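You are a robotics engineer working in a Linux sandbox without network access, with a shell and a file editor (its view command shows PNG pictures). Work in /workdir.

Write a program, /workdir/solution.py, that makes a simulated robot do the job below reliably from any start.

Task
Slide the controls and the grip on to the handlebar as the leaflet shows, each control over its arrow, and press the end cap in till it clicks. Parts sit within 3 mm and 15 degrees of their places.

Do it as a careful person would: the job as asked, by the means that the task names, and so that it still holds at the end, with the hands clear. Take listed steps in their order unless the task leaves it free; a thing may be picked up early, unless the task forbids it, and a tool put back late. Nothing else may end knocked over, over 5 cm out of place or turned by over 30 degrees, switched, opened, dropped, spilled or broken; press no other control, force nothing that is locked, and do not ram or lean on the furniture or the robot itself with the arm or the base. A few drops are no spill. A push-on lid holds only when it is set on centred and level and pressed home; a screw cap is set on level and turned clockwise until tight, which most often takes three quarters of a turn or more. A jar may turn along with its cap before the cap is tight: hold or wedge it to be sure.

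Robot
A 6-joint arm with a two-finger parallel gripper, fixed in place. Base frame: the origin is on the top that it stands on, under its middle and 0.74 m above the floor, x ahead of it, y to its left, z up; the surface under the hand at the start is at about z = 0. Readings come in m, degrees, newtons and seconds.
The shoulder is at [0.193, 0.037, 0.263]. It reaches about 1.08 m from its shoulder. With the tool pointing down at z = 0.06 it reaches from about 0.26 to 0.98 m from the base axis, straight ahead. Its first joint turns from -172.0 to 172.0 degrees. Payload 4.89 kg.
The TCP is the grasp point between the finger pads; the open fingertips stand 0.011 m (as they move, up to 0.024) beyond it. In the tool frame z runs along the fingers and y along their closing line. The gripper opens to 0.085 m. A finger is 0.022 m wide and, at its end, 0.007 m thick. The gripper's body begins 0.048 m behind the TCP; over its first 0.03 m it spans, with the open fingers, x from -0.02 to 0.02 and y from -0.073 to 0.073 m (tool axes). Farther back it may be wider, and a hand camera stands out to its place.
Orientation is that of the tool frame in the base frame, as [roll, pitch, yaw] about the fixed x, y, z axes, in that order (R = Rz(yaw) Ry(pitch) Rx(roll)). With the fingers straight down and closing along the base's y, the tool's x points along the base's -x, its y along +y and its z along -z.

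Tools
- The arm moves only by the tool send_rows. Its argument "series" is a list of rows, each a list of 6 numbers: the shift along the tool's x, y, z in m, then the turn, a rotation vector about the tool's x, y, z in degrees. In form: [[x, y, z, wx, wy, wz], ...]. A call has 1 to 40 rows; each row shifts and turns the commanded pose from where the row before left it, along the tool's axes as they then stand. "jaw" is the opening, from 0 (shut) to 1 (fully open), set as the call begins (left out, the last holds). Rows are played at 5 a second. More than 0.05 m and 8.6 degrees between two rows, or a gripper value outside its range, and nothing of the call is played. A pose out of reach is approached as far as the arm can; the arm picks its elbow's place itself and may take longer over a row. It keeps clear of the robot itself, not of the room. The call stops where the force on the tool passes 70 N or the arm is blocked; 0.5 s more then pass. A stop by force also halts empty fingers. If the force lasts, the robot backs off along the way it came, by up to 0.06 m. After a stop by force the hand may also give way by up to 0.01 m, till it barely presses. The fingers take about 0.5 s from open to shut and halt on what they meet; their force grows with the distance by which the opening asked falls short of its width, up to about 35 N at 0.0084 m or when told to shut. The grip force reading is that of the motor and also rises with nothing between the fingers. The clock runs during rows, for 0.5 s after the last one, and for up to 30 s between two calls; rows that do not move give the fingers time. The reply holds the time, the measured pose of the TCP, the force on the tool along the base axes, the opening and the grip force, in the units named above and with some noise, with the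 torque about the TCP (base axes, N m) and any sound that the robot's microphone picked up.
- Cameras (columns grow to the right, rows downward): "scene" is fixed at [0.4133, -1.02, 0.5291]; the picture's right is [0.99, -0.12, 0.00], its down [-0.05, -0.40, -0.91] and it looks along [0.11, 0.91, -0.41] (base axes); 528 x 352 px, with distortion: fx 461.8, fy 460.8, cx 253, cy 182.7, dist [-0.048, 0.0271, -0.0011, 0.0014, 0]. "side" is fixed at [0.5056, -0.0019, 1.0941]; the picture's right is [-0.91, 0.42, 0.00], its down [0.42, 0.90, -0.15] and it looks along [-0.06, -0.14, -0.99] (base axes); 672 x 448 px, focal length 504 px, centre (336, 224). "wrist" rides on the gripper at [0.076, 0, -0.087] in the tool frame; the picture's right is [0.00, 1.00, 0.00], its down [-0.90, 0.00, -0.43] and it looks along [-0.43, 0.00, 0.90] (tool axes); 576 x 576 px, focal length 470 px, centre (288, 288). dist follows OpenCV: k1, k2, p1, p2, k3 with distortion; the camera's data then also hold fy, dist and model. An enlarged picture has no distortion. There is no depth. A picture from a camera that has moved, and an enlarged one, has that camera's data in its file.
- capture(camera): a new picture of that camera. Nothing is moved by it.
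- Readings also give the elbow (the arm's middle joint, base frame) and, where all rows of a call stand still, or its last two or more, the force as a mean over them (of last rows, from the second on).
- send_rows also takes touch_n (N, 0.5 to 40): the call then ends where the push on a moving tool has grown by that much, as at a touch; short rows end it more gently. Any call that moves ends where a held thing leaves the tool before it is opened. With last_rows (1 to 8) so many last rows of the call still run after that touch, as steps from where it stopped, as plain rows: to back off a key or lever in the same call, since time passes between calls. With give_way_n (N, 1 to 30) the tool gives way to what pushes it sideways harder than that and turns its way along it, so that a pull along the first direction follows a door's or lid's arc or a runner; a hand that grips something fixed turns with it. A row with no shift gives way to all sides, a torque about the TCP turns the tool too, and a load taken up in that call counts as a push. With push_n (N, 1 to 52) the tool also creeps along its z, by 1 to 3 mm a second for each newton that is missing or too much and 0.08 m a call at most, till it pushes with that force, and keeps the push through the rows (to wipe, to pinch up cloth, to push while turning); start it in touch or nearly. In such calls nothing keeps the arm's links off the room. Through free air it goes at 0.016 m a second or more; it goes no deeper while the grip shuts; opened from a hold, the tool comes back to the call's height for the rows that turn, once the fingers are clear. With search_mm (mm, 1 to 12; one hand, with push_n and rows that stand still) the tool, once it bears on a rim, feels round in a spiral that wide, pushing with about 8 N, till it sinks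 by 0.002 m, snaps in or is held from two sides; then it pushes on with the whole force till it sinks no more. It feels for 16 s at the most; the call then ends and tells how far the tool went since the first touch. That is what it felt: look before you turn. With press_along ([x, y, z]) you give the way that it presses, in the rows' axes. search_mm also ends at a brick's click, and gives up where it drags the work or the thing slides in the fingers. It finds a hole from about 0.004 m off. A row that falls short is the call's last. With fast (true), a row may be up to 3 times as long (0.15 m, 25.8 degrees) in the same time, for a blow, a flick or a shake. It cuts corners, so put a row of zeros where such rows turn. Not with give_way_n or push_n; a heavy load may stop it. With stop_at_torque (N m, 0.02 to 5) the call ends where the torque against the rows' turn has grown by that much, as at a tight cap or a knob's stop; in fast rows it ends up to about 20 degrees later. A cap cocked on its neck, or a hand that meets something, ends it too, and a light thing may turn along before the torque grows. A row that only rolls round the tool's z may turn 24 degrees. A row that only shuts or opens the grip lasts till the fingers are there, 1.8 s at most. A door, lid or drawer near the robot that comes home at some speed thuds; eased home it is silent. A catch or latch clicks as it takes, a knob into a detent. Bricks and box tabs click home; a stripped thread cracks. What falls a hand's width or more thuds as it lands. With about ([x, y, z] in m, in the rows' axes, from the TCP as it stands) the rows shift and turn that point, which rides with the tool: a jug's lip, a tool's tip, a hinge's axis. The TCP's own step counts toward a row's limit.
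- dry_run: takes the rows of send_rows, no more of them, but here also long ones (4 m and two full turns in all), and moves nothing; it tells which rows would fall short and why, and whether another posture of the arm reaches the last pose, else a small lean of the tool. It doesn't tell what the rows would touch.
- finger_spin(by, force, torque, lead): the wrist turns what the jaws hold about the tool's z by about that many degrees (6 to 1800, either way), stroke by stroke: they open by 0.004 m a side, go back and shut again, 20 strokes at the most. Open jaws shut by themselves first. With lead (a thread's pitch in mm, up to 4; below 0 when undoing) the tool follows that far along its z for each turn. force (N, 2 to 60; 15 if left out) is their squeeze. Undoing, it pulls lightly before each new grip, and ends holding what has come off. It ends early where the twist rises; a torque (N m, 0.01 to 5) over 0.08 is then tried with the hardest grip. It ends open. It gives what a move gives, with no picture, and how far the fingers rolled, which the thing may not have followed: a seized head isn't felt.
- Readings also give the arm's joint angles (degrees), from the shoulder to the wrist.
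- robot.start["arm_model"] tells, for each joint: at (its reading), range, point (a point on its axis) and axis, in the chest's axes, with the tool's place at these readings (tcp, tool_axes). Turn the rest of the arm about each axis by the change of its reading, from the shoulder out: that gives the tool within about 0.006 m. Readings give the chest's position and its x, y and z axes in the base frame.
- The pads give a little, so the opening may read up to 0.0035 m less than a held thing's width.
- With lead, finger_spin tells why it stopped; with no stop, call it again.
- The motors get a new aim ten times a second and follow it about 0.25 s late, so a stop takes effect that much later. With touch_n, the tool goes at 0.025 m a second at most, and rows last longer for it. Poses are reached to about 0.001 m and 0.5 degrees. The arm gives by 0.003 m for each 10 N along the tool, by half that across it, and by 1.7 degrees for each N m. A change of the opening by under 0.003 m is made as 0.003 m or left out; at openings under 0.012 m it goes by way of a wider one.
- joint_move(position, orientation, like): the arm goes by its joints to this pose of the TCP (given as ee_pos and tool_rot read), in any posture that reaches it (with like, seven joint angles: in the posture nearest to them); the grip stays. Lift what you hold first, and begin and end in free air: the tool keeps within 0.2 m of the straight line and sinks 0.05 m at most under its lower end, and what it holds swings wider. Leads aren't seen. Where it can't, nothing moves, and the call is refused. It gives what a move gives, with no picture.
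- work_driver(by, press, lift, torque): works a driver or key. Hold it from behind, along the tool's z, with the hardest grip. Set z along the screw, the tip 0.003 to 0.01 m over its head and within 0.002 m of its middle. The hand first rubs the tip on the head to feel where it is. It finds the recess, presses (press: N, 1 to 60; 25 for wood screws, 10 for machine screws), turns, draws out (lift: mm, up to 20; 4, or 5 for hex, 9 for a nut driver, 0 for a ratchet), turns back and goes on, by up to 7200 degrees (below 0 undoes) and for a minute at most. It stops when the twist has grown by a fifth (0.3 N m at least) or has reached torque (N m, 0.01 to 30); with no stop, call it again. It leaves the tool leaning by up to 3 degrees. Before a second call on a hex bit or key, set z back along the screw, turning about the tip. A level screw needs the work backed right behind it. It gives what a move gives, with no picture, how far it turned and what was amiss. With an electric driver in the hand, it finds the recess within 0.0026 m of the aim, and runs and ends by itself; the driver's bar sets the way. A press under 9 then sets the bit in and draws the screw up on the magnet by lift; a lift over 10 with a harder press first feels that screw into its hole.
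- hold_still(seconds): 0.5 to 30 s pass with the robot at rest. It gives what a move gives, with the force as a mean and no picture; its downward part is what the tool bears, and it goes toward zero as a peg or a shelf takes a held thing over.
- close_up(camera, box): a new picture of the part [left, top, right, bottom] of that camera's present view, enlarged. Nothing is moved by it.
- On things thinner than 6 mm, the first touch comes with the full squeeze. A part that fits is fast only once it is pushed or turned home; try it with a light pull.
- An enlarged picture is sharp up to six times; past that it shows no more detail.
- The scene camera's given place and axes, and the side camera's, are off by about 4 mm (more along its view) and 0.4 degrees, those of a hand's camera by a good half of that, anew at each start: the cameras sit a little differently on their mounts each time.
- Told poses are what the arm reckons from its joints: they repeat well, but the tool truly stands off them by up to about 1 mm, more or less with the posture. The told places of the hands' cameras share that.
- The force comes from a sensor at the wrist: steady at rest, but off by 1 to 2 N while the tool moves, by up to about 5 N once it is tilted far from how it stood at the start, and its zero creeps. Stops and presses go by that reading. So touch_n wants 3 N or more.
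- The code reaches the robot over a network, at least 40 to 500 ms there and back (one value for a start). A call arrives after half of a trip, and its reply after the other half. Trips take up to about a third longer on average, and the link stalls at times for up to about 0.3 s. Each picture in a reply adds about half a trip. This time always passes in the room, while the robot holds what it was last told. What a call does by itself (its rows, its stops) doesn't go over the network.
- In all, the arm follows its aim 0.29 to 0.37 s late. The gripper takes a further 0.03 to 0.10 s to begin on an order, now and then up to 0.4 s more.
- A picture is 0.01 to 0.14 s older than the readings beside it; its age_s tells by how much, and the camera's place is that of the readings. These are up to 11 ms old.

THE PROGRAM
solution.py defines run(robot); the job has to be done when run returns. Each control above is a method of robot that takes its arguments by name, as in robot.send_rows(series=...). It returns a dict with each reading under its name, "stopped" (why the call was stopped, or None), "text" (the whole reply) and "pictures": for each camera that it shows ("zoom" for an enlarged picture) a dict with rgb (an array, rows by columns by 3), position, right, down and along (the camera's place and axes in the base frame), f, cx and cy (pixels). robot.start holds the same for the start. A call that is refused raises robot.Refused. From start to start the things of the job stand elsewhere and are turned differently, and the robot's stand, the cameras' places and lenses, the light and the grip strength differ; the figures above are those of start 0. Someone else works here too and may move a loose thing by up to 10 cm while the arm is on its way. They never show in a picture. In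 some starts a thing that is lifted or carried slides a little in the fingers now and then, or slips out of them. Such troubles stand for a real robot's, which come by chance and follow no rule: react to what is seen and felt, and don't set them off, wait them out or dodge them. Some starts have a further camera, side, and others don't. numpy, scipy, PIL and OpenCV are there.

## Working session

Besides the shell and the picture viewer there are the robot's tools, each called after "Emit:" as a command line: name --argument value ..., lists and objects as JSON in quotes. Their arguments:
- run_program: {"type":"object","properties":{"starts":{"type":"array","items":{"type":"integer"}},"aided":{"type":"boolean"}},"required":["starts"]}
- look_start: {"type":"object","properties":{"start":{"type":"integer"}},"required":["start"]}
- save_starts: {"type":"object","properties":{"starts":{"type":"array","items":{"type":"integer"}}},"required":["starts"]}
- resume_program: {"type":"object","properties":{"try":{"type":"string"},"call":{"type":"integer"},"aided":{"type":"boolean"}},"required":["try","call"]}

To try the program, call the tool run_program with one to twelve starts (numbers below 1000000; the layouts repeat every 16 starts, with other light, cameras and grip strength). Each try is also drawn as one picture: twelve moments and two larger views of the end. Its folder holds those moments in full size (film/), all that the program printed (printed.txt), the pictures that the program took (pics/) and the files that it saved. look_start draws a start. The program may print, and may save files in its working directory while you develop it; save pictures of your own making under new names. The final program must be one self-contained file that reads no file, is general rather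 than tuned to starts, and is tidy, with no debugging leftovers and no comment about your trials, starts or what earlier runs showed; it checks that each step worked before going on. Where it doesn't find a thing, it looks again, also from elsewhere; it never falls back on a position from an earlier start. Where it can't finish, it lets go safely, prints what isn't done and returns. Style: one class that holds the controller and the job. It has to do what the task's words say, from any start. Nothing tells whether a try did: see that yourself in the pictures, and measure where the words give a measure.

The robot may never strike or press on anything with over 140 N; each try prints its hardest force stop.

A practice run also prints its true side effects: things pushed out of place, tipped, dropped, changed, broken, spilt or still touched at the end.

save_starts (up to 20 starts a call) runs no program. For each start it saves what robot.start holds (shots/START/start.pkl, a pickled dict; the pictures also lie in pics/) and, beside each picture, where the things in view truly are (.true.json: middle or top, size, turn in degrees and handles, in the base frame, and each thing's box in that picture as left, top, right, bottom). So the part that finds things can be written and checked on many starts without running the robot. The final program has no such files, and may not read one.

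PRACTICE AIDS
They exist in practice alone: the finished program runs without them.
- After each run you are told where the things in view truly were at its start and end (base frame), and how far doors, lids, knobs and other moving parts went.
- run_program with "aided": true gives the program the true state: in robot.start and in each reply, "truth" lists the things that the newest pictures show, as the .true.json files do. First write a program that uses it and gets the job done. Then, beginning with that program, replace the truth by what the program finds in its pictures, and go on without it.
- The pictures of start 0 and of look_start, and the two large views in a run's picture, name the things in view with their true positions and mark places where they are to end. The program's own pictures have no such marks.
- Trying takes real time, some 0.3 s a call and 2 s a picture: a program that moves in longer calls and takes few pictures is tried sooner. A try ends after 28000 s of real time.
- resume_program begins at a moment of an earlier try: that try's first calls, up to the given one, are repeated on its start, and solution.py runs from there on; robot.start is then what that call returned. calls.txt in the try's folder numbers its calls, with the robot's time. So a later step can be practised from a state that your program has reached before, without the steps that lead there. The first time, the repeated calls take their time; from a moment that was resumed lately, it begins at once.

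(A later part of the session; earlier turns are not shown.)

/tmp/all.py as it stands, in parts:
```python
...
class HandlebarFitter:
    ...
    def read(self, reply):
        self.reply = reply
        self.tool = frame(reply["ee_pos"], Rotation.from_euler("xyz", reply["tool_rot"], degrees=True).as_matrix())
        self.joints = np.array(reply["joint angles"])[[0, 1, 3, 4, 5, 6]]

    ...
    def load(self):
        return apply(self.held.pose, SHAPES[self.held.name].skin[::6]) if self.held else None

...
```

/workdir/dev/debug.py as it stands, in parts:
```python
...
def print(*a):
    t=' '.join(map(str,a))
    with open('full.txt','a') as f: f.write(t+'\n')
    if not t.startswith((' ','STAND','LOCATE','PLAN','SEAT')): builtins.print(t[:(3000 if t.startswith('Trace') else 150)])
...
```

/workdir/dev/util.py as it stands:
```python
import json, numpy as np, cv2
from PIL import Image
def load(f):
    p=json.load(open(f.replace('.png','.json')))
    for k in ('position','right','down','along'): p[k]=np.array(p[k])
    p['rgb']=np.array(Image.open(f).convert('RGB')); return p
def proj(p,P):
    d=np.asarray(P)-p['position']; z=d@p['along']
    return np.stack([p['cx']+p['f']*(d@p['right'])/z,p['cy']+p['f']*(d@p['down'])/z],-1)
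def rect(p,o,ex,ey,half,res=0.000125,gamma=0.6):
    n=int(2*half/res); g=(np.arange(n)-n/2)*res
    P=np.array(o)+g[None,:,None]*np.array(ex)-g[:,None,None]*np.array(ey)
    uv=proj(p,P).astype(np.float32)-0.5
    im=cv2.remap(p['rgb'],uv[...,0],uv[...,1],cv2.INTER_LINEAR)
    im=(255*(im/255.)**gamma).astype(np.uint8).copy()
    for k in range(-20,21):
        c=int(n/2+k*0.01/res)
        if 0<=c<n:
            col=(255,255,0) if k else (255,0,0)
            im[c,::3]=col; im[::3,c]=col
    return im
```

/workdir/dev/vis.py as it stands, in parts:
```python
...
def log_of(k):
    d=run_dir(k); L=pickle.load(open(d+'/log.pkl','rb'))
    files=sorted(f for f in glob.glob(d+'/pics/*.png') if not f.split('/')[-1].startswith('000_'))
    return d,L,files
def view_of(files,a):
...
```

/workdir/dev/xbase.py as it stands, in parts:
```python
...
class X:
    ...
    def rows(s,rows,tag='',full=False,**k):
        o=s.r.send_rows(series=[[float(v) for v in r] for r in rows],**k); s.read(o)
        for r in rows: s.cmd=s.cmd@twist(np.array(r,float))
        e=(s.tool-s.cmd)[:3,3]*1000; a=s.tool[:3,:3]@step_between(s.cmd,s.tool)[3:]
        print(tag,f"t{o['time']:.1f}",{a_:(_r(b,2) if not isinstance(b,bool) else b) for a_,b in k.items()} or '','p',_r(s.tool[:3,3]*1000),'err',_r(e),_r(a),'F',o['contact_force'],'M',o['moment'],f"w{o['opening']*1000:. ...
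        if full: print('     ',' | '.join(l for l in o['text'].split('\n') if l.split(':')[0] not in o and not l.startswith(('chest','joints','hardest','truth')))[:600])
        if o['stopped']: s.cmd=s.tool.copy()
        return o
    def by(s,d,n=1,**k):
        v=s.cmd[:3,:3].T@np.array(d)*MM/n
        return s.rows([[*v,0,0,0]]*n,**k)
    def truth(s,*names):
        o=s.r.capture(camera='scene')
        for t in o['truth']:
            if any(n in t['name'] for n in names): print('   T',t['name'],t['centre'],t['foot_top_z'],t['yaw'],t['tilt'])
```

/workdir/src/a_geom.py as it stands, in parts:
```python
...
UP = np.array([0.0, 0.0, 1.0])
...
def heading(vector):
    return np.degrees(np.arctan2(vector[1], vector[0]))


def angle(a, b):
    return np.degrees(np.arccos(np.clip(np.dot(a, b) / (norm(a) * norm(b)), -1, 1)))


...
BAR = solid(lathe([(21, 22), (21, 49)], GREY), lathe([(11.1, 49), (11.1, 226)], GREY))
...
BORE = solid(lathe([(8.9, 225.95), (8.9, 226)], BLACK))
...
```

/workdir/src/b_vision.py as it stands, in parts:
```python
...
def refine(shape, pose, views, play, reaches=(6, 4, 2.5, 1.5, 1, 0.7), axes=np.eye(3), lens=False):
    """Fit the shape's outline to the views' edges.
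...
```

```bash
cd /workdir; for s in 0 3; do awk '/PLAN grip/{f=1} f{print; if(++n>52) exit}' runs/020_start$s/full.txt | cut -c1-250; done
```

```text
PLAN grip cost -20.0 lean 0 az 45 w 32.6 open 49 q [-31.0, 57.0, 57.0, 113.0, 90.0, -35.0] direct (0.5s)
    #22 t36 n4 {'jaw': 0.58} p[735.3, -278.6, 196.5] F[-0.1, -0.3, -0.2] w49.2   
    #23 t38 n5  p[827.3, -303.0, 158.9] F[-0.2, 0.4, 0.0] w49.2   
    #25 t39 n2  p[827.1, -302.9, 135.2] F[-0.4, 0.3, 0.6] w49.2   
    #26 t42 n9 {'touch_n': 6.0} p[827.3, -303.1, 99.9] F[-0.4, 0.2, 0.0] w49.2   
    #27 t43 n4 {'jaw': 0.29} p[827.2, -302.8, 100.6] F[-0.2, 0.6, 1.6] w28.1   
  TAKE share [0.98] shift [-0.4, -0.2, 0.2] w 0.0281
    #28 t45 n5  p[827.0, -302.8, 148.8] F[-0.4, 0.3, -0.6] w28.1   
  HOLD grip change [-0.2, -0.4, 0.3, 0.2, -0.2, 0.1] shares [0.88] in tool [0.6, -1.1, 90.1] axis -0.1 [826.3, -303.9, 58.7] yaw 4.6 up [-0.0, 0.1] tilt 0.1 TRUE [828.0, -302.0] z[58.0, 148.0] yaw 147.0 tilt 0
    #30 t48 n12  p[602.5, -160.8, 335.6] F[-0.1, 0.1, -0.6] w28.1   
  BAR moved [-0.88, -0.17] share 1.0
  HOLD grip change [-0.0, -0.1, 0.1, -0.1, -0.0, 0.0] shares [0.86] in tool [0.6, -1.1, 90.0] axis -0.0 [601.0, -160.9, 245.6] yaw -44.6 up [-0.1, 0.0] tilt 0.1 TRUE [603.0, -161.0] z[244.0, 334.0] yaw 98.0 tilt 0
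    #33 t50 n3  p[562.1, -160.2, 334.9] F[0.1, 0.3, 0.0] w28.1   
    #34 t51 n3  p[562.3, -160.2, 334.9] F[0.0, 0.5, 0.0] w28.1   
  MOUNT cost 0.0 drop 0 lean 0 az 21 q [-32.0, 11.0, 112.0, 123.0, 90.0, 12.0]
    #35 t52 n3  p[562.7, -160.4, 320.0] F[-0.2, 0.4, -0.3] w28.1   
    #36 t55 n18 {'touch_n': 3.5} p[562.7, -160.7, 316.6] F[0.2, 0.5, 0.6] w28.1 STOP row 10: touch  
    #37 t56 n14 {'touch_n': 3.5} p[562.5, -160.3, 316.8] F[0.1, 0.4, 0.0] w28.1 STOP row 6: touch  
    #38 t58 n1  p[563.6, -160.8, 321.1] F[-0.1, 0.4, -0.8] w28.1   
    #39 t60 n18 {'touch_n': 3.5} p[563.7, -161.1, 316.7] F[-0.2, 0.1, 0.4] w28.1 STOP row 11: touch  
    #40 t62 n14 {'touch_n': 3.5} p[563.7, -161.2, 316.6] F[-0.2, 0.3, 0.2] w28.1 STOP row 7: touch  
    #41 t63 n1  p[560.3, -159.5, 320.4] F[-0.6, 0.3, -1.1] w28.1   
    #42 t65 n18 {'touch_n': 3.5} p[560.5, -159.7, 317.8] F[0.0, 0.1, 0.0] w28.1 STOP row 7: touch  
    #43 t67 n15 {'touch_n': 3.5} p[560.5, -159.7, 317.7] F[-0.2, 0.0, 0.0] w28.1 STOP row 6: touch  
    #44 t68 n1  p[561.6, -158.6, 320.3] F[-0.2, 0.0, -0.7] w28.1   
    #45 t70 n18 {'touch_n': 3.5} p[561.7, -158.8, 317.6] F[0.0, 0.0, 0.5] w28.1 STOP row 8: touch  
    #46 t72 n15 {'touch_n': 3.5} p[561.6, -158.8, 317.6] F[0.1, 0.1, 0.2] w28.1 STOP row 6: touch  
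    #47 t73 n1  p[562.4, -161.9, 320.3] F[-1.0, -0.2, -0.7] w28.1   
    #48 t75 n18 {'touch_n': 3.5} p[562.4, -162.0, 317.4] F[-0.5, -0.4, 0.2] w28.1 STOP row 9: touch  
    #49 t77 n15 {'touch_n': 3.5} p[562.3, -163.1, 317.6] F[-0.2, -0.1, 0.4] w28.1 STOP row 6: touch  
  THREAD False [2.3, -2.2, 227.6] yaw -0.3 up [0.2, -0.3] tilt 0.3
    #50 t78 n1  p[561.6, -159.7, 335.7] F[-0.6, 0.2, -1.1] w28.1   
    #51 t79 n2  p[602.0, -160.2, 335.8] F[-0.7, -0.3, -0.6] w28.1   
  BAR moved [-0.12, -0.09] share 1.0
  HOLD grip change [-2.3, 0.1, 0.2, 0.0, 1.9, -0.0] shares [0.86] in tool [3.0, -1.1, 89.9] axis -0.1 [598.8, -158.5, 245.9] yaw -44.5 up [-2.1, 0.1] tilt 2.1 TRUE [602.0, -160.0] z[244.0, 335.0] yaw 98.0 tilt 2
    #54 t80 n3  p[561.2, -159.2, 335.6] F[0.0, 0.6, -0.6] w28.1   
    #55 t82 n3  p[561.4, -159.2, 335.6] F[-0.2, 0.1, -0.5] w28.1   
  MOUNT cost 0.1 drop 0 lean 2 az 178 q [-32.0, 10.0, 113.0, 125.0, 90.0, 12.0]
    #56 t83 n3  p[561.5, -159.3, 320.2] F[-0.8, -0.2, -0.3] w28.1   
    #57 t86 n18 {'touch_n': 3.5} p[561.3, -159.5, 316.4] F[0.1, 0.4, 0.6] w28.1 STOP row 11: touch  
    #58 t87 n14 {'touch_n': 3.5} p[562.0, -159.8, 316.3] F[0.2, 0.2, 0.6] w28.1 STOP row 6: touch  
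    #59 t88 n1  p[562.9, -159.7, 320.3] F[-0.5, 0.1, -0.9] w28.1   
    #60 t90 n18 {'touch_n': 3.5} p[562.7, -159.7, 317.3] F[-0.1, 0.2, 0.3] w28.1 STOP row 8: touch  
    #61 t92 n15 {'touch_n': 3.5} p[563.0, -159.9, 316.5] F[-0.1, -0.3, 0.5] w28.1 STOP row 8: touch  
    #62 t94 n14 {'touch_n': 3.5} p[562.7, -160.6, 316.5] F[-0.1, 0.3, 0.1] w28.1 STOP row 6: touch  
    #63 t95 n1  p[559.9, -160.5, 320.9] F[0.0, 0.6, -0.8] w28.1   
    #64 t97 n18 {'touch_n': 3.5} p[559.7, -160.1, 317.5] F[-0.4, 0.5, 0.5] w28.1 STOP row 7: touch  
    #65 t99 n15 {'touch_n': 3.5} p[559.5, -159.9, 317.3] F[-0.4, -0.1, 0.2] w28.1 STOP row 7: touch  
    #66 t100 n1  p[562.0, -158.3, 320.4] F[-0.3, 0.1, -0.9] w28.1   
    #67 t102 n18 {'touch_n': 3.5} p[561.8, -158.6, 316.7] F[-0.7, 0.1, 0.3] w28.1 STOP row 10: touch  
    #68 t104 n14 {'touch_n': 3.5} p[562.1, -158.9, 316.4] F[-0.1, 0.1, 0.5] w28.1 STOP row 7: touch  
    #69 t105 n1  p[561.3, -161.1, 320.9] F[-0.4, 0.1, -0.9] w28.1   
    #70 t108 n18 {'touch_n': 3.5} p[561.3, -161.7, 317.5] F[-0.8, 0.3, 0.0] w28.1 STOP row 9: touch  
PLAN grip cost -20.0 lean 0 az -178 w 32.6 open 49 q [-76.0, 52.0, 67.0, 118.0, 90.0, -75.0] direct (0.6s)
    #22 t37 n4 {'jaw': 0.58} p[350.1, -636.4, 194.8] F[-0.1, -1.1, 0.3] w49.1   
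    #23 t40 n11  p[373.3, -725.1, 158.7] F[-0.1, 0.4, -0.2] w49.1   
    #25 t42 n2  p[373.0, -725.0, 135.1] F[-0.1, -0.4, 0.7] w49.1   
    #26 t44 n9 {'touch_n': 6.0} p[373.2, -725.5, 99.3] F[0.0, -0.2, 0.1] w49.1   
    #27 t46 n4 {'jaw': 0.29} p[373.5, -725.8, 99.6] F[-0.1, -0.3, 2.9] w27.7   
  TAKE share [0.99] shift [-0.1, -0.1, 0.2] w 0.0277
    #28 t48 n6  p[373.3, -725.5, 148.2] F[-0.3, -0.2, -0.5] w27.7   
  HOLD grip change [0.2, 0.6, 0.2, -0.3, -0.1, 0.1] shares [0.94] in tool [-0.2, 1.0, 89.8] axis 0.3 [373.1, -724.5, 58.4] yaw -1.8 up [-0.0, -0.3] tilt 0.3 TRUE [374.0, -726.0] z[58.0, 148.0] yaw -128.0 tilt 0
    #30 t52 n11  p[372.3, -459.5, 335.8] F[0.0, -0.9, -0.8] w27.7   
  BAR moved [-0.35, 0.18] share 1.0
  HOLD grip change [0.0, -0.0, -0.1, -0.0, 0.0, 0.0] shares [0.87] in tool [-0.3, 0.9, 89.9] axis 0.3 [373.2, -458.2, 245.9] yaw -59.8 up [-0.4, -0.0] tilt 0.4 TRUE [373.0, -460.0] z[245.0, 335.0] yaw 174.0 tilt 0
    #33 t54 n3  p[332.9, -459.1, 335.7] F[0.0, -0.3, -0.5] w27.7   
    #34 t55 n3  p[332.8, -459.1, 335.5] F[0.1, -0.6, -0.7] w27.7   
  MOUNT cost 0.0 drop 0 lean 0 az -24 q [-74.0, 12.0, 111.0, 122.0, 90.0, -14.0]
    #35 t56 n3  p[333.2, -459.1, 320.1] F[0.1, 0.0, -0.3] w27.7   
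    #36 t59 n18 {'touch_n': 3.5} p[332.9, -459.6, 316.5] F[0.1, -0.2, 0.5] w27.7 STOP row 10: touch  
    #37 t61 n14 {'touch_n': 3.5} p[332.8, -459.3, 316.5] F[0.5, -0.1, 0.9] w27.7 STOP row 6: touch  
    #38 t63 n14 {'touch_n': 3.5} p[333.3, -458.9, 316.5] F[-0.1, -0.6, 0.6] w27.7 STOP row 6: touch  
    #39 t64 n1  p[334.1, -459.1, 320.4] F[0.2, 0.0, -0.1] w27.7   
    #40 t67 n18 {'touch_n': 3.5} p[334.1, -459.1, 316.0] F[-0.1, -0.5, 0.7] w27.7 STOP row 12: touch  
    #41 t69 n13 {'touch_n': 3.5} p[334.1, -459.2, 316.0] F[0.2, -0.2, 0.8] w27.7 STOP row 7: touch  
    #42 t70 n1  p[330.7, -459.0, 320.3] F[0.2, -0.3, -0.6] w27.7   
    #43 t72 n18 {'touch_n': 3.5} p[331.0, -459.3, 316.5] F[0.6, -0.2, 0.4] w27.7 STOP row 11: touch  
    #44 t74 n14 {'touch_n': 3.5} p[332.2, -458.3, 316.7] F[-0.1, 0.0, 0.5] w27.7 STOP row 7: touch  
    #45 t76 n14 {'touch_n': 3.5} p[331.1, -458.2, 316.5] F[-0.3, -0.2, 0.3] w27.7 STOP row 6: touch  
    #46 t77 n1  p[332.9, -456.3, 320.3] F[0.2, 0.0, -0.9] w27.7   
    #47 t80 n18 {'touch_n': 3.5} p[333.1, -457.2, 316.6] F[0.0, -0.3, 0.6] w27.7 STOP row 11: touch  
    #48 t82 n14 {'touch_n': 3.5} p[333.1, -457.1, 316.6] F[-0.1, -0.3, 0.3] w27.7 STOP row 6: touch  
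    #49 t83 n1  p[332.0, -461.1, 320.6] F[0.1, 0.0, -0.9] w27.7   
    #50 t86 n18 {'touch_n': 3.5} p[332.2, -461.0, 316.7] F[-0.4, 0.0, 0.4] w27.7 STOP row 11: touch  
    #51 t88 n14 {'touch_n': 3.5} p[332.5, -460.4, 316.7] F[0.1, -0.1, 0.5] w27.7 STOP row 7: touch  
  THREAD False [1.9, -0.2, 226.8] yaw 30.2 up [0.3, -0.2] tilt 0.4
    #52 t89 n1  p[332.7, -459.1, 335.3] F[-0.1, -0.3, -1.1] w27.7   
    #53 t90 n2  p[372.5, -459.3, 335.6] F[-0.7, 0.0, -0.8] w27.7   
  BAR moved [-0.0, -0.08] share 1.0
  HOLD grip change [-0.7, 0.1, 0.0, 0.1, 0.6, 0.0] shares [0.88] in tool [0.5, 1.0, 89.9] axis 0.2 [373.7, -457.7, 245.7] yaw -59.8 up [-0.6, 0.3] tilt 0.6 TRUE [373.0, -460.0] z[245.0, 336.0] yaw 174.0 tilt 1
    #56 t92 n3  p[332.2, -459.0, 335.6] F[0.3, -0.2, -0.7] w27.7   
    #57 t93 n3  p[332.4, -458.9, 335.6] F[0.2, 0.0, -0.5] w27.7   
  MOUNT cost 0.0 drop 0 lean 0 az -115 q [-74.0, 12.0, 111.0, 123.0, 90.0, -14.0]
    #58 t94 n3  p[332.6, -459.0, 320.1] F[0.0, -0.1, -0.3] w27.7   
    #59 t97 n18 {'touch_n': 3.5} p[332.4, -459.2, 316.6] F[0.1, 0.1, 0.8] w27.7 STOP row 11: touch  
    #60 t99 n14 {'touch_n': 3.5} p[332.4, -459.2, 316.5] F[-0.3, 0.0, 0.6] w27.7 STOP row 6: touch  
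    #61 t101 n14 {'touch_n': 3.5} p[331.7, -459.3, 316.4] F[0.2, -0.7, 0.5] w27.7 STOP row 7: touch  
    #62 t103 n14 {'touch_n': 3.5} p[331.4, -459.8, 316.6] F[0.0, -0.7, 0.3] w27.7 STOP row 6: touch  
    #63 t105 n14 {'touch_n': 3.5} p[331.3, -459.9, 316.5] F[-0.1, -0.4, 0.1] w27.7 STOP row 7: touch  
    #64 t106 n1  p[334.8, -459.7, 320.1] F[-0.8, -0.5, -0.9] w27.7   
    #65 t108 n18 {'touch_n': 3.5} p[335.2, -459.5, 316.5] F[0.0, -0.5, 0.2] w27.7 STOP row 11: touch  
    #66 t111 n14 {'touch_n': 3.5} p[334.2, -459.3, 316.0] F[-0.1, -0.8, 0.5] w27.7 STOP row 8: touch  
    #67 t112 n13 {'touch_n': 3.5} p[334.0, -460.3, 315.8] F[0.5, 0.0, 0.4] w27.3 STOP row 6: touch  
    #68 t113 n1  p[331.0, -458.4, 319.7] F[0.2, 0.4, -0.7] w27.7   
    #69 t116 n18 {'touch_n': 3.5} p[330.6, -459.3, 316.4] F[0.0, -0.4, 0.5] w27.7 STOP row 11: touch  
    #70 t118 n14 {'touch_n': 3.5} p[330.5, -459.2, 316.5] F[-0.1, -0.1, 0.6] w27.7 STOP row 7: touch  
```

```bash
cd /workdir; cat dev/x.sh dev/xbase.py; grep -n "" runs/020_start0/calls.txt | sed -n '30,37p'
```

```text
#!/bin/bash
cd /workdir; cat src/a_geom.py src/c_arm.py dev/xbase.py $1 > solution.py

def _r(x,n=1): return np.round(np.asarray(x,float),n).tolist()
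class X:
    def __init__(s,robot): s.r=robot; s.read(robot.start); s.cmd=s.tool.copy()
    def read(s,o):
        s.o=o; s.tool=frame(o["ee_pos"], Rotation.from_euler("xyz", o["tool_rot"], degrees=True).as_matrix())
    def rows(s,rows,tag='',full=False,**k):
        o=s.r.send_rows(series=[[float(v) for v in r] for r in rows],**k); s.read(o)
        for r in rows: s.cmd=s.cmd@twist(np.array(r,float))
        e=(s.tool-s.cmd)[:3,3]*1000; a=s.tool[:3,:3]@step_between(s.cmd,s.tool)[3:]
        print(tag,f"t{o['time']:.1f}",{a_:(_r(b,2) if not isinstance(b,bool) else b) for a_,b in k.items()} or '','p',_r(s.tool[:3,3]*1000),'err',_r(e),_r(a),'F',o['contact_force'],'M',o['moment'],f"w{o['opening']*1000:.1f}",(o['stopped'] or '')[:70],o.get('heard') or '')
        if full: print('     ',' | '.join(l for l in o['text'].split('\n') if l.split(':')[0] not in o and not l.startswith(('chest','joints','hardest','truth')))[:600])
        if o['stopped']: s.cmd=s.tool.copy()
        return o
    def by(s,d,n=1,**k):
        v=s.cmd[:3,:3].T@np.array(d)*MM/n
        return s.rows([[*v,0,0,0]]*n,**k)
    def truth(s,*names):
        o=s.r.capture(camera='scene')
        for t in o['truth']:
            if any(n in t['name'] for n in names): print('   T',t['name'],t['centre'],t['foot_top_z'],t['yaw'],t['tilt'])
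30:30 48.2 s send_rows
31:31 48.3 s close_up
32:32 48.4 s close_up
33:33 49.8 s send_rows
34:34 51.0 s send_rows
35:35 52.3 s send_rows
36:36 54.8 s send_rows
37:37 56.5 s send_rows
```

```bash
cd /workdir; cat > dev/x5.py <<'E'
def run(robot):
    x=X(robot)
    x.by(np.array([563.1,-160.7,320])-x.tool[:3,3]*1000,3,tag='above')
    x.rows([[0]*6]*3)
    for k in range(12):
        x.by((0,0,-1.2),2,tag='down')
        if x.o['contact_force'][2]>14: break
    x.truth('grip','stand')
    x.by((0,0,20),3,tag='up'); x.truth('grip','stand')
E
bash dev/x.sh dev/x5.py
```

```text
(no output)
```

Emit:
resume_program --try "runs/020_start0" --call 34 --aided true

```text
start 0: the program ran to its end; ended at 68 s after 17 calls; force stops 0; side effects: cockpit grip is still touched; picture: runs/021_start0/film.png
truly, at the start (base frame, m): clip-on display middle [0.342, -0.015, 0.026], turned 90.0 degrees; bike bell middle [0.594, -0.356, 0.022], turned -163.0 degrees; cut-out brake lever middle [0.416, 0.06, 0.073], turned 102.0 degrees; blue paddle throttle middle [0.701, -0.386, 0.02], turned -98.0 degrees; grip collar middle [0.722, -0.07, 0.005], turned -52.0 degrees; rubber grip middle [0.828, -0.302, 0.054], turned -123.0 degrees; bar end cap middle [0.648, -0.233, 0.021], turned 125.0 degrees
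truly, at the end (base frame, m): clip-on display middle [0.342, -0.015, 0.026], turned 90.0 degrees; bike bell middle [0.594, -0.356, 0.022], turned -163.0 degrees; cut-out brake lever middle [0.416, 0.06, 0.073], turned 102.0 degrees; blue paddle throttle middle [0.701, -0.386, 0.02], turned -98.0 degrees; grip collar middle [0.722, -0.07, 0.005], turned -52.0 degrees; rubber grip middle [0.564, -0.162, 0.287], turned -171.0 degrees; bar end cap middle [0.648, -0.233, 0.021], turned 125.0 degrees; handlebar stand middle [0.562, -0.159, 0.118], turned -45.0 degrees; handlebar kit board middle [0.555, -0.166, 0.005], turned -45.0 degrees
above t52.3  p [563.0, -161.5, 320.4] err [-0.1, -0.8, 0.4] [-0.0, 0.0, -0.0] F [-0.1, 0.2, -0.2] M [-0.01, -0.04, 0.03] w28.1  
 t53.6  p [563.2, -161.4, 320.4] err [0.1, -0.7, 0.4] [-0.0, 0.0, -0.0] F [0.0, 0.3, -0.3] M [-0.02, -0.01, 0.03] w28.1  
down t54.6  p [563.2, -161.4, 319.2] err [0.1, -0.7, 0.4] [-0.0, 0.0, -0.0] F [-0.2, 0.3, -0.3] M [-0.03, -0.05, 0.02] w28.1  
down t55.7  p [563.3, -161.5, 318.0] err [0.2, -0.8, 0.4] [-0.0, 0.0, -0.0] F [-0.1, 0.0, -0.5] M [0.02, -0.03, 0.05] w28.1  
down t56.7  p [563.3, -161.5, 317.4] err [0.2, -0.8, 1.0] [-0.0, 0.0, -0.0] F [-0.2, -0.2, 0.9] M [0.01, -0.08, 0.03] w28.1  
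down t57.8  p [563.3, -161.5, 317.4] err [0.2, -0.8, 2.2] [-0.0, 0.0, -0.0] F [0.0, 0.1, 2.6] M [0.0, -0.02, 0.03] w28.1  
down t58.8  p [563.4, -161.7, 317.3] err [0.3, -1.0, 3.3] [0.1, -0.1, -0.0] F [-0.5, -0.3, 4.8] M [0.02, -0.06, 0.02] w28.1  
down t59.9  p [563.2, -161.9, 315.9] err [0.1, -1.2, 3.1] [-0.1, -0.1, -0.0] F [0.4, -0.5, 6.1] M [-0.05, -0.03, 0.02] w27.7  
down t60.9  p [563.4, -161.6, 315.9] err [0.3, -0.9, 4.3] [-0.2, -0.1, 0.0] F [-0.6, -1.2, 6.8] M [-0.07, 0.0, 0.03] w28.1  
down t62.0  p [563.1, -161.5, 314.2] err [0.0, -0.8, 3.8] [-0.1, -0.1, -0.0] F [0.2, -1.0, 6.7] M [0.0, -0.01, 0.01] w28.1  
down t63.0  p [563.4, -162.0, 313.7] err [0.3, -1.3, 4.5] [-0.1, -0.1, -0.0] F [-0.1, -1.0, 8.1] M [0.0, -0.07, 0.01] w28.1  
down t64.1  p [563.6, -161.2, 311.4] err [0.5, -0.5, 3.4] [-0.2, -0.2, -0.0] F [-0.4, -1.4, 6.5] M [0.0, -0.03, 0.0] w28.1  
down t65.1  p [563.5, -161.9, 310.4] err [0.4, -1.2, 3.6] [-0.3, -0.3, -0.0] F [-0.5, -1.3, 7.4] M [-0.04, -0.07, 0.01] w28.1  
down t66.2  p [563.0, -161.5, 310.2] err [-0.1, -0.8, 4.6] [-0.2, -0.4, -0.0] F [0.0, -1.5, 8.4] M [0.0, -0.03, 0.0] w28.1  
   T grip collar [0.722, -0.07, 0.005] [0.0, 0.01] -52.0 0
   T rubber grip [0.564, -0.162, 0.271] [0.225, 0.316] -171.0 1
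   T handlebar stand [0.562, -0.159, 0.118] [0.009, 0.226] -45.0 0
up t67.5  p [562.6, -161.3, 326.9] err [-0.5, -0.6, 1.3] [-0.1, -0.2, -0.0] F [0.2, 0.1, -0.8] M [-0.02, 0.01, 0.0] w28.1  
   T grip collar [0.722, -0.07, 0.005] [0.0, 0.01] -52.0 0
   T rubber grip [0.564, -0.162, 0.287] [0.242, 0.333] -171.0 1
   T handlebar stand [0.562, -0.159, 0.118] [0.009, 0.226] -45.0 0
```

```bash
cd /workdir; cat > dev/x5.py <<'E'
def run(robot):
    x=X(robot)
    def peck(px,py,n=4):
        x.by(np.array([px,py,320])-x.cmd[:3,3]*1000,2,tag='above')
        x.by((0,0,-12),17,touch_n=n,tag='  peck')
        ok=not x.o['stopped']
        if ok: x.truth('rubber')
        return ok
    for jaw in (None,28,30.5):
        if jaw: x.rows([[0]*6]*4,jaw=jaw/85,tag='JAW'); print(x.o['gripper_force'])
        for p in ((561.5,-158.4),(560.7,-158.4),(561.5,-157.6),(562.2,-158.6)):
            if peck(*p): 
                x.by((0,0,-30),10,touch_n=5); x.by((0,0,-30),10,touch_n=5); x.truth('rubber'); x.rows([[0]*6]*5,jaw=.5); x.truth('rubber'); return
        x.truth('rubber')
        x.by((0,0,5),1)
E
bash dev/x.sh dev/x5.py
```

```text
(no output)
```

Emit:
resume_program --try "runs/020_start0" --call 34 --aided true

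```text
start 0: the program ran to its end; ended at 95 s after 30 calls; force stops 0; side effects: none; picture: runs/022_start0/film.png
truly, at the start (base frame, m): clip-on display middle [0.342, -0.015, 0.026], turned 90.0 degrees; bike bell middle [0.594, -0.356, 0.022], turned -163.0 degrees; cut-out brake lever middle [0.416, 0.06, 0.073], turned 102.0 degrees; blue paddle throttle middle [0.701, -0.386, 0.02], turned -98.0 degrees; grip collar middle [0.722, -0.07, 0.005], turned -52.0 degrees; rubber grip middle [0.828, -0.302, 0.054], turned -123.0 degrees; bar end cap middle [0.648, -0.233, 0.021], turned 125.0 degrees
truly, at the end (base frame, m): clip-on display middle [0.342, -0.015, 0.026], turned 90.0 degrees; bike bell middle [0.594, -0.356, 0.022], turned -163.0 degrees; cut-out brake lever middle [0.416, 0.06, 0.073], turned 102.0 degrees; blue paddle throttle middle [0.701, -0.386, 0.02], turned -98.0 degrees; grip collar middle [0.722, -0.07, 0.005], turned -52.0 degrees; rubber grip middle [0.562, -0.159, 0.094], turned -172.0 degrees; bar end cap middle [0.648, -0.233, 0.021], turned 125.0 degrees; handlebar stand middle [0.562, -0.159, 0.118], turned -45.0 degrees; handlebar kit board middle [0.555, -0.166, 0.005], turned -45.0 degrees; handlebar leaflet middle [0.524, 0.22, 0.133], turned -46.0 degrees
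1, -0.1, -0.0] F [-0.1, 0.1, -0.7] M [-0.01, -0.02, -0.01] w28.1  
  peck t69.9 {'touch_n': 4.0} p [561.1, -158.8, 317.5] err [-0.4, -0.4, 9.5] [0.1, -0.1, -0.0] F [0.5, -0.1, 0.1] M [0.01, 0.02, 0.0] w28.1 stopped in row 8: the force on the tool changed by as much as was aske 
above t71.0  p [561.1, -157.6, 319.2] err [0.4, 0.8, -0.8] [-0.0, 0.0, -0.0] F [-0.2, 0.0, -0.6] M [0.04, -0.04, 0.0] w28.1  
  peck t73.2 {'touch_n': 4.0} p [561.5, -157.9, 316.5] err [0.8, 0.5, 8.5] [-0.0, 0.0, -0.0] F [-0.1, -0.1, 0.6] M [-0.01, -0.07, 0.0] w28.1 stopped in row 8: the force on the tool changed by as much as was aske 
above t74.2  p [561.3, -157.7, 319.5] err [-0.2, -0.1, -0.5] [-0.0, 0.0, -0.0] F [-0.7, 0.1, -0.6] M [-0.01, -0.1, -0.01] w28.1  
  peck t76.6 {'touch_n': 4.0} p [561.2, -157.8, 316.7] err [-0.3, -0.2, 8.7] [-0.0, 0.0, -0.0] F [-0.1, -0.3, 0.6] M [0.0, -0.09, 0.01] w28.1 stopped in row 9: the force on the tool changed by as much as was aske 
above t77.7  p [562.2, -158.8, 320.5] err [0.0, -0.2, 0.5] [-0.0, 0.0, -0.0] F [-0.4, -0.1, -0.8] M [0.02, -0.06, 0.0] w28.1  
  peck t80.1 {'touch_n': 4.0} p [562.4, -159.0, 316.5] err [0.2, -0.4, 8.5] [-0.0, 0.0, -0.0] F [0.1, -0.1, 0.2] M [-0.01, -0.06, 0.0] w28.1 stopped in row 9: the force on the tool changed by as much as was aske 
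   T rubber grip [0.563, -0.159, 0.27] [0.225, 0.316] -172.0 1
 t81.1  p [562.5, -158.8, 321.7] err [0.1, 0.2, 0.2] [-0.0, 0.0, -0.0] F [-0.3, -0.2, -1.1] M [0.04, -0.05, -0.01] w28.1  
JAW t82.5 {'jaw': 0.36} p [562.6, -158.8, 321.4] err [0.2, 0.2, -0.1] [-0.0, 0.0, -0.0] F [-0.3, 0.1, -1.2] M [0.01, -0.05, 0.0] w31.4  
1.3
above t83.6  p [561.2, -157.5, 319.9] err [-0.3, 0.9, -0.1] [-0.0, 0.0, -0.0] F [-1.0, -0.3, -0.9] M [0.03, -0.11, 0.0] w31.4  
  peck t87.6 {'touch_n': 4.0} p [561.3, -157.7, 308.2] err [-0.2, 0.7, 0.2] [-0.0, 0.0, -0.0] F [-0.5, 0.0, -0.3] M [0.01, -0.08, 0.01] w32.0  
   T rubber grip [0.562, -0.158, 0.255] [0.21, 0.301] -172.0 1
 t90.4 {'touch_n': 5.0} p [561.4, -157.9, 277.7] err [-0.1, 0.5, -0.3] [-0.0, 0.0, -0.0] F [-0.1, -0.3, 0.1] M [0.04, 0.0, 0.02] w32.0  
 t93.0 {'touch_n': 5.0} p [561.5, -158.4, 247.9] err [-0.0, 0.0, -0.1] [-0.0, 0.0, -0.0] F [-0.3, 0.0, 0.2] M [-0.01, -0.05, 0.01] w32.0  
   T rubber grip [0.562, -0.159, 0.195] [0.15, 0.241] -172.0 1
 t95.0 {'jaw': 0.5} p [561.5, -158.4, 247.8] err [-0.0, 0.0, -0.2] [-0.0, 0.0, -0.0] F [-0.5, 0.1, -0.2] M [0.0, -0.09, 0.0] w42.9  
   T rubber grip [0.562, -0.159, 0.094] [0.049, 0.139] -172.0 0
```

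```bash
cd /workdir; head -24 runs/022_start0/printed.txt | cut -c1-170; cat > dev/t18.py <<'E'
exec(open('/workdir/dev/vis.py').read())
import re
for run in sys.argv[1:]:
  d,L,files=log_of('/workdir/runs/'+run); T=open(d+'/full.txt').read().split('\n')
  print(run,[l[:110] for l in T if l.startswith('STAND')][0][50:])
  bars=[i for i,e in enumerate(L) if e['kind']=='bar']; marks=[k for k,l in enumerate(T) if l.startswith('  BAR')]
  for i,k in zip(bars,marks):
    b,h=L[i],L[i+1]
    if h['kind']!='hold': continue
    j=next((j for j in range(k,len(T)) if T[j].startswith('  THREAD')),None)
    if j is None or 'True' not in T[j] or h['name']=='grip': continue
    rows=[]
    for l in T[j+1:j+5]:
        m=re.search(r'p\[(.*?)\] F\[(.*?)\]',l)
        if m and 'touch_n' in l: rows.append(eval(m.group(1))+eval(m.group(2)))
    if not rows: continue
    rows=np.array(rows); tool=h['views'][0]['tool']; hold=inv(tool)@h['pose']
    m=re.search(r'p\[(.*?)\] F\[(.*?)\]',[l for l in T[k:j] if ' n3  p' in l][1]); 
    over=np.array(eval(m.group(1))); un=np.array(eval(m.group(2)))
    on=rows[:2,:2].mean(0)+(rows[:2,3:5].mean(0)-un[:2])/7
    off=on-over[:2]
    y=tool[:2,1]/norm(tool[:2,1]); x=np.array([y[1],-y[0]])*np.sign(np.array([y[1],-y[0]])@(tool[:2,0]*-tool[2,2]+tool[:2,2]*tool[2,0]))
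    side=(b['pose'][:2,3]-h['pose'][:2,3])*1000
    v=view_of(files,b['views'][0]); p,s,_=refine(BORE,b['pose'],[v],(5,5,8,.01,.01,.01),(1,.7,.5,.5))
    print(f"  {h['name']:9} lean {angle(tool[:3,2],-UP):3.0f} need x {off@x:5.1f} y {off@y:5.1f} | bar seen at x {side@x:4.0f} y {side@y:4.0f} | hold y {hold[1,3]*1000:5.1f} | free-z bar dz {(p-b['pose'])[2,3]*1000:5.1f} dx {(p-b['pose'])[:2,3]@x*1000:5.1f} dy {(p-b['pose'])[:2,3]@y*1000:5.1f}")
E
python3 dev/t18.py 018_start0 019_start1 019_start3 019_start5
```

```text
above t52.1  p [561.3, -158.9, 320.4] err [-0.2, -0.5, 0.4] [0.1, 0.1, -0.0] F [0.1, 0.3, -0.3] M [-0.03, 0.01, 0.01] w28.1  
  peck t54.6 {'touch_n': 4.0} p [561.7, -159.0, 316.7] err [0.2, -0.6, 8.7] [-0.0, 0.0, -0.0] F [-0.2, 0.7, 0.4] M [-0.1, -0.09, 0.02] w28.1 stopped in row 10: the force 
above t55.6  p [560.3, -158.4, 319.5] err [-0.4, 0.0, -0.5] [0.1, 0.1, -0.0] F [-0.4, -0.2, -0.8] M [0.07, -0.05, 0.01] w28.1  
  peck t57.7 {'touch_n': 4.0} p [560.2, -158.5, 317.4] err [-0.5, -0.1, 9.4] [-0.0, 0.0, -0.0] F [-0.2, -0.1, 0.3] M [0.02, -0.07, -0.01] w28.1 stopped in row 7: the forc
above t58.8  p [561.0, -157.2, 320.3] err [-0.5, 0.4, 0.3] [-0.0, 0.0, -0.0] F [-0.3, -0.2, -1.1] M [0.04, -0.04, 0.0] w28.1  
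  peck t60.9 {'touch_n': 4.0} p [561.5, -157.5, 317.5] err [0.0, 0.1, 9.5] [-0.0, 0.0, -0.0] F [-0.1, -0.2, 0.4] M [0.02, -0.03, 0.0] w28.1 stopped in row 8: the force on
above t61.9  p [562.4, -158.3, 320.1] err [0.2, 0.3, 0.1] [-0.0, 0.0, -0.0] F [-0.3, -0.1, -0.2] M [0.0, -0.05, 0.0] w28.1  
  peck t64.3 {'touch_n': 4.0} p [562.4, -158.0, 316.5] err [0.2, 0.6, 8.5] [-0.1, 0.1, 0.0] F [-0.3, -0.5, 0.3] M [-0.09, 0.0, 0.0] w28.1 stopped in row 9: the force on t
   T rubber grip [0.563, -0.159, 0.27] [0.225, 0.315] -172.0 1
 t65.3  p [562.3, -158.1, 321.7] err [-0.1, -0.1, 0.2] [0.1, -0.1, -0.0] F [-0.4, 0.5, -1.0] M [-0.06, -0.08, -0.01] w28.1  
JAW t66.8 {'jaw': 0.33} p [562.3, -158.1, 321.5] err [-0.1, -0.1, 0.0] [0.1, -0.1, -0.0] F [-0.1, 0.6, -0.9] M [-0.09, -0.03, -0.01] w28.1  
8.6
above t67.8  p [561.0, -158.8, 320.0] err [-0.5, -0.4, -0.0] [0.1, -0.1, -0.0] F [-0.1, 0.1, -0.7] M [-0.01, -0.02, -0.01] w28.1  
  peck t69.9 {'touch_n': 4.0} p [561.1, -158.8, 317.5] err [-0.4, -0.4, 9.5] [0.1, -0.1, -0.0] F [0.5, -0.1, 0.1] M [0.01, 0.02, 0.0] w28.1 stopped in row 8: the force on
above t71.0  p [561.1, -157.6, 319.2] err [0.4, 0.8, -0.8] [-0.0, 0.0, -0.0] F [-0.2, 0.0, -0.6] M [0.04, -0.04, 0.0] w28.1  
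  peck t73.2 {'touch_n': 4.0} p [561.5, -157.9, 316.5] err [0.8, 0.5, 8.5] [-0.0, 0.0, -0.0] F [-0.1, -0.1, 0.6] M [-0.01, -0.07, 0.0] w28.1 stopped in row 8: the force o
above t74.2  p [561.3, -157.7, 319.5] err [-0.2, -0.1, -0.5] [-0.0, 0.0, -0.0] F [-0.7, 0.1, -0.6] M [-0.01, -0.1, -0.01] w28.1  
  peck t76.6 {'touch_n': 4.0} p [561.2, -157.8, 316.7] err [-0.3, -0.2, 8.7] [-0.0, 0.0, -0.0] F [-0.1, -0.3, 0.6] M [0.0, -0.09, 0.01] w28.1 stopped in row 9: the force 
above t77.7  p [562.2, -158.8, 320.5] err [0.0, -0.2, 0.5] [-0.0, 0.0, -0.0] F [-0.4, -0.1, -0.8] M [0.02, -0.06, 0.0] w28.1  
  peck t80.1 {'touch_n': 4.0} p [562.4, -159.0, 316.5] err [0.2, -0.4, 8.5] [-0.0, 0.0, -0.0] F [0.1, -0.1, 0.2] M [-0.01, -0.06, 0.0] w28.1 stopped in row 9: the force o
   T rubber grip [0.563, -0.159, 0.27] [0.225, 0.316] -172.0 1
 t81.1  p [562.5, -158.8, 321.7] err [0.1, 0.2, 0.2] [-0.0, 0.0, -0.0] F [-0.3, -0.2, -1.1] M [0.04, -0.05, -0.01] w28.1  
JAW t82.5 {'jaw': 0.36} p [562.6, -158.8, 321.4] err [0.2, 0.2, -0.1] [-0.0, 0.0, -0.0] F [-0.3, 0.1, -1.2] M [0.01, -0.05, 0.0] w31.4  
1.3
018_start0  tilt 0.0 fix [1.03, 1.9, 0.53, 0.08, -0.01, -0.14] white [1
  display   lean  66 need x  -0.1 y  -0.9 | bar seen at x   53 y   50 | hold y  -0.4 | free-z bar dz   2.2 dx  -1.8 dy  -0.6
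  bell      lean  53 need x   1.7 y   1.4 | bar seen at x   57 y   24 | hold y  -1.0 | free-z bar dz   2.1 dx  -1.2 dy  -0.3
  lever     lean  51 need x   0.9 y  -0.3 | bar seen at x   50 y  -34 | hold y  -1.4 | free-z bar dz   1.7 dx  -0.8 dy   0.3
  throttle  lean  51 need x  -0.5 y  -0.3 | bar seen at x   50 y   36 | hold y  -1.1 | free-z bar dz   2.3 dx  -1.1 dy  -0.5
  collar    lean  50 need x   0.3 y   0.5 | bar seen at x   51 y    7 | hold y  -1.1 | free-z bar dz   2.1 dx  -0.9 dy  -0.1
019_start1  tilt 0.0 fix [1.34, 0.56, 3.72, -0.05, 0.0, 0.19] white [15
  display   lean  52 need x  -1.8 y   3.1 | bar seen at x   19 y   71 | hold y   1.9 | free-z bar dz   0.7 dx  -0.2 dy  -0.3
  bell      lean  50 need x  -0.2 y  -0.1 | bar seen at x   62 y    3 | hold y   1.9 | free-z bar dz   1.2 dx  -0.6 dy  -0.0
  lever     lean  44 need x   2.3 y  -0.1 | bar seen at x   47 y   24 | hold y   1.9 | free-z bar dz   1.2 dx  -0.4 dy  -0.1
  throttle  lean  44 need x   0.5 y  -0.2 | bar seen at x   60 y   -2 | hold y   1.8 | free-z bar dz   1.0 dx  -0.4 dy   0.0
  collar    lean  49 need x   0.6 y  -0.5 | bar seen at x   50 y  -10 | hold y   1.9 | free-z bar dz   1.3 dx  -0.5 dy   0.1
019_start3  tilt 0.0 fix [-0.7, -0.51, -2.73, 0.02, -0.01, -0.38] white
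  display   lean  52 need x  -0.6 y   0.9 | bar seen at x   34 y  -61 | hold y   1.1 | free-z bar dz   1.4 dx  -0.5 dy   0.5
  bell      lean  52 need x  -0.8 y   2.4 | bar seen at x   23 y   69 | hold y   1.0 | free-z bar dz   2.4 dx  -0.7 dy  -0.9
  lever     lean  52 need x   0.9 y   3.3 | bar seen at x   48 y  -33 | hold y   0.9 | free-z bar dz   1.5 dx  -0.7 dy   0.3
  throttle  lean  51 need x   1.4 y   1.6 | bar seen at x   64 y   -9 | hold y   1.0 | free-z bar dz   2.0 dx  -1.1 dy   0.1
  collar    lean  49 need x  -1.6 y   3.0 | bar seen at x   43 y   26 | hold y   0.9 | free-z bar dz   2.2 dx  -0.9 dy  -0.3
019_start5 tilt 0.0 fix [-1.1, -0.31, -6.67, 0.15, -0.23, -0.23] white 
  display   lean  46 need x  -0.1 y   1.8 | bar seen at x   22 y   48 | hold y   1.1 | free-z bar dz   2.8 dx  -1.1 dy  -0.7
  bell      lean  53 need x  -1.3 y   2.0 | bar seen at x   48 y   36 | hold y   0.9 | free-z bar dz   2.6 dx  -1.2 dy  -0.5
  lever     lean  51 need x   1.3 y   2.1 | bar seen at x   50 y  -31 | hold y   0.8 | free-z bar dz   2.1 dx  -1.0 dy   0.3
  throttle  lean  51 need x  -2.6 y   1.4 | bar seen at x   47 y   38 | hold y   0.9 | free-z bar dz   2.5 dx  -1.1 dy  -0.5
  collar    lean  50 need x  -1.4 y   2.1 | bar seen at x   48 y   14 | hold y   0.9 | free-z bar dz   2.6 dx  -1.1 dy  -0.2
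```

```bash
cd /workdir; cat > dev/t19.py <<'E'
exec(open('/workdir/dev/vis.py').read())
import re
for run in sys.argv[1:]:
  d,L,files=log_of('/workdir/runs/'+run); T=open(d+'/full.txt').read().split('\n')
  c=np.array(eval(re.search(r"'centre': (\[.*?\])",[l for l in T if l.startswith('STAND')][0]).group(1))[:2])*1000
  print(run,c, 'label est',np.round(L[0]['pose'][:2,3]*1000-c,1))
  bars=[i for i,e in enumerate(L) if e['kind']=='bar']; marks=[k for k,l in enumerate(T) if l.startswith('  BAR')]
  for i,k in zip(bars,marks):
    b,h=L[i],L[i+1]
    if h['kind']!='hold' or h['name']=='grip': continue
    tool=h['views'][0]['tool']; y=tool[:2,1]/norm(tool[:2,1]); x=np.array([y[1],-y[0]])*np.sign(np.array([y[1],-y[0]])@(tool[:2,0]*-tool[2,2]+tool[:2,2]*tool[2,0]))
    m=re.search(r'TRUE (\[.*?\]) z(\[.*?\]) yaw (\S+) tilt (\S+)',T[k+1]); tp=np.array(eval(m.group(1)))
    eb=b['pose'][:2,3]*1000-c; ep=h['pose'][:2,3]*1000-tp
    j=json.load(open(view_of(files,b['views'][0]).file[:-4]+'.json'))
    print(f"  {h['name']:9} y-dir {heading(y):5.0f} bar err base {np.round(eb,1)} tool {eb@x:4.1f} {eb@y:4.1f} | part err base {np.round(ep,1)} tool {ep@x:4.1f} {ep@y:4.1f} tilt {m.group(4)} age {j.get('age_s')}")
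E
python3 dev/t19.py 018_start0 019_start1 019_start3 019_start5
```

```text
018_start0 [ 562. -159.] label est [-0.3 -1.5]
  display   y-dir   -44 bar err base [-0.3 -0.6] tool -0.6  0.2 | part err base [-3.1 -2.4] tool -3.9 -0.5 tilt 6 age 0.043
  bell      y-dir    12 bar err base [-1.4 -0.4] tool -0.1 -1.4 | part err base [-1.9 -1.7] tool -1.2 -2.2 tilt 1 age 0.02
  lever     y-dir   -24 bar err base [-1.5 -0.3] tool -0.9 -1.3 | part err base [-0.8 -3. ] tool -3.0  0.5 tilt 2 age 0.019
  throttle  y-dir    46 bar err base [-1.4 -0.3] tool  0.8 -1.2 | part err base [-0.9 -1.8] tool -0.6 -1.9 tilt 2 age 0.029
  collar    y-dir    17 bar err base [-1.3 -0.5] tool -0.1 -1.4 | part err base [-1.4 -1.4] tool -1.0 -1.8 tilt 3 age 0.02
019_start1 [ 439. -335.] label est [-0.6  2.6]
  display   y-dir     2 bar err base [0.1 2.5] tool  2.5  0.1 | part err base [-0.9  2.4] tool  2.4 -0.8 tilt 1 age 0.044
  bell      y-dir    94 bar err base [-1.3  2.6] tool  1.2  2.7 | part err base [-0.9  2.3] tool  0.8  2.3 tilt 3 age 0.027
  lever     y-dir   159 bar err base [-1.6  2. ] tool -1.3  2.2 | part err base [-3.8  2.8] tool -1.2  4.6 tilt 1 age 0.047
  throttle  y-dir   128 bar err base [-1.6  2.2] tool -0.1  2.7 | part err base [-2.   1.7] tool  0.6  2.6 tilt 1 age 0.034
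  collar    y-dir   119 bar err base [-1.7  2.3] tool  0.4  2.9 | part err base [-2.   1.8] tool  0.8  2.5 tilt 4 age 0.039
019_start3 [ 335. -460.] label est [-0.8  1.6]
  display   y-dir    89 bar err base [-0.9  0.8] tool  0.9  0.8 | part err base [-0.8  0.9] tool  0.8  0.9 tilt 1 age 0.049
  bell      y-dir   -18 bar err base [-0.4  2. ] tool  1.8 -1.0 | part err base [-1.   1.8] tool  1.4 -1.5 tilt 1 age 0.025
  lever     y-dir   -69 bar err base [-0.8  2.5] tool  0.1 -2.7 | part err base [-1.3 -0.7] tool -1.4  0.2 tilt 1 age 0.051
  lever     y-dir   -69 bar err base [-0.8  2.3] tool  0.0 -2.4 | part err base [-1.7  0.3] tool -1.5 -0.9 tilt 1 age 0.027
  lever     y-dir   -69 bar err base [-0.8  2.3] tool  0.1 -2.4 | part err base [-2.2 -0. ] tool -2.1 -0.8 tilt 2 age 0.044
  lever     y-dir   -67 bar err base [-0.7  2.3] tool  0.2 -2.4 | part err base [-1.1 -0. ] tool -1.0 -0.4 tilt 2 age 0.045
  throttle  y-dir  -140 bar err base [0.2 1.4] tool -1.0 -1.1 | part err base [-0.9  1.7] tool -1.9 -0.4 tilt 1 age 0.047
  collar    y-dir    -1 bar err base [-1.4  2.3] tool  2.3 -1.4 | part err base [-1.6  1.7] tool  1.7 -1.6 tilt 4 age 0.045
019_start5 [527. -53.] label est [-1.8  1.3]
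  display   y-dir   -44 bar err base [-1.5  1.5] tool  0.0 -2.1 | part err base [-2.5  0.6] tool -1.3 -2.2 tilt 1 age 0.078
  bell      y-dir    25 bar err base [-2.4  1.4] tool  2.2 -1.6 | part err base [-2.4  0.9] tool  1.8 -1.9 tilt 1 age 0.098
  lever     y-dir   -23 bar err base [-2.7  1.2] tool  0.1 -3.0 | part err base [-0.5 -1.5] tool -1.6  0.1 tilt 2 age 0.093
  throttle  y-dir    47 bar err base [-2.1  1.5] tool  2.6 -0.3 | part err base [-1.4  0.5] tool  1.4 -0.6 tilt 2 age 0.107
  collar    y-dir    45 bar err base [-2.7  1.6] tool  3.0 -0.8 | part err base [-1.6  1.2] tool  1.9 -0.3 tilt 4 age 0.076
  collar    y-dir    43 bar err base [-2.9  1.4] tool  3.0 -1.1 | part err base [-1.3  0.2] tool  1.1 -0.8 tilt 9 age 0.077
```

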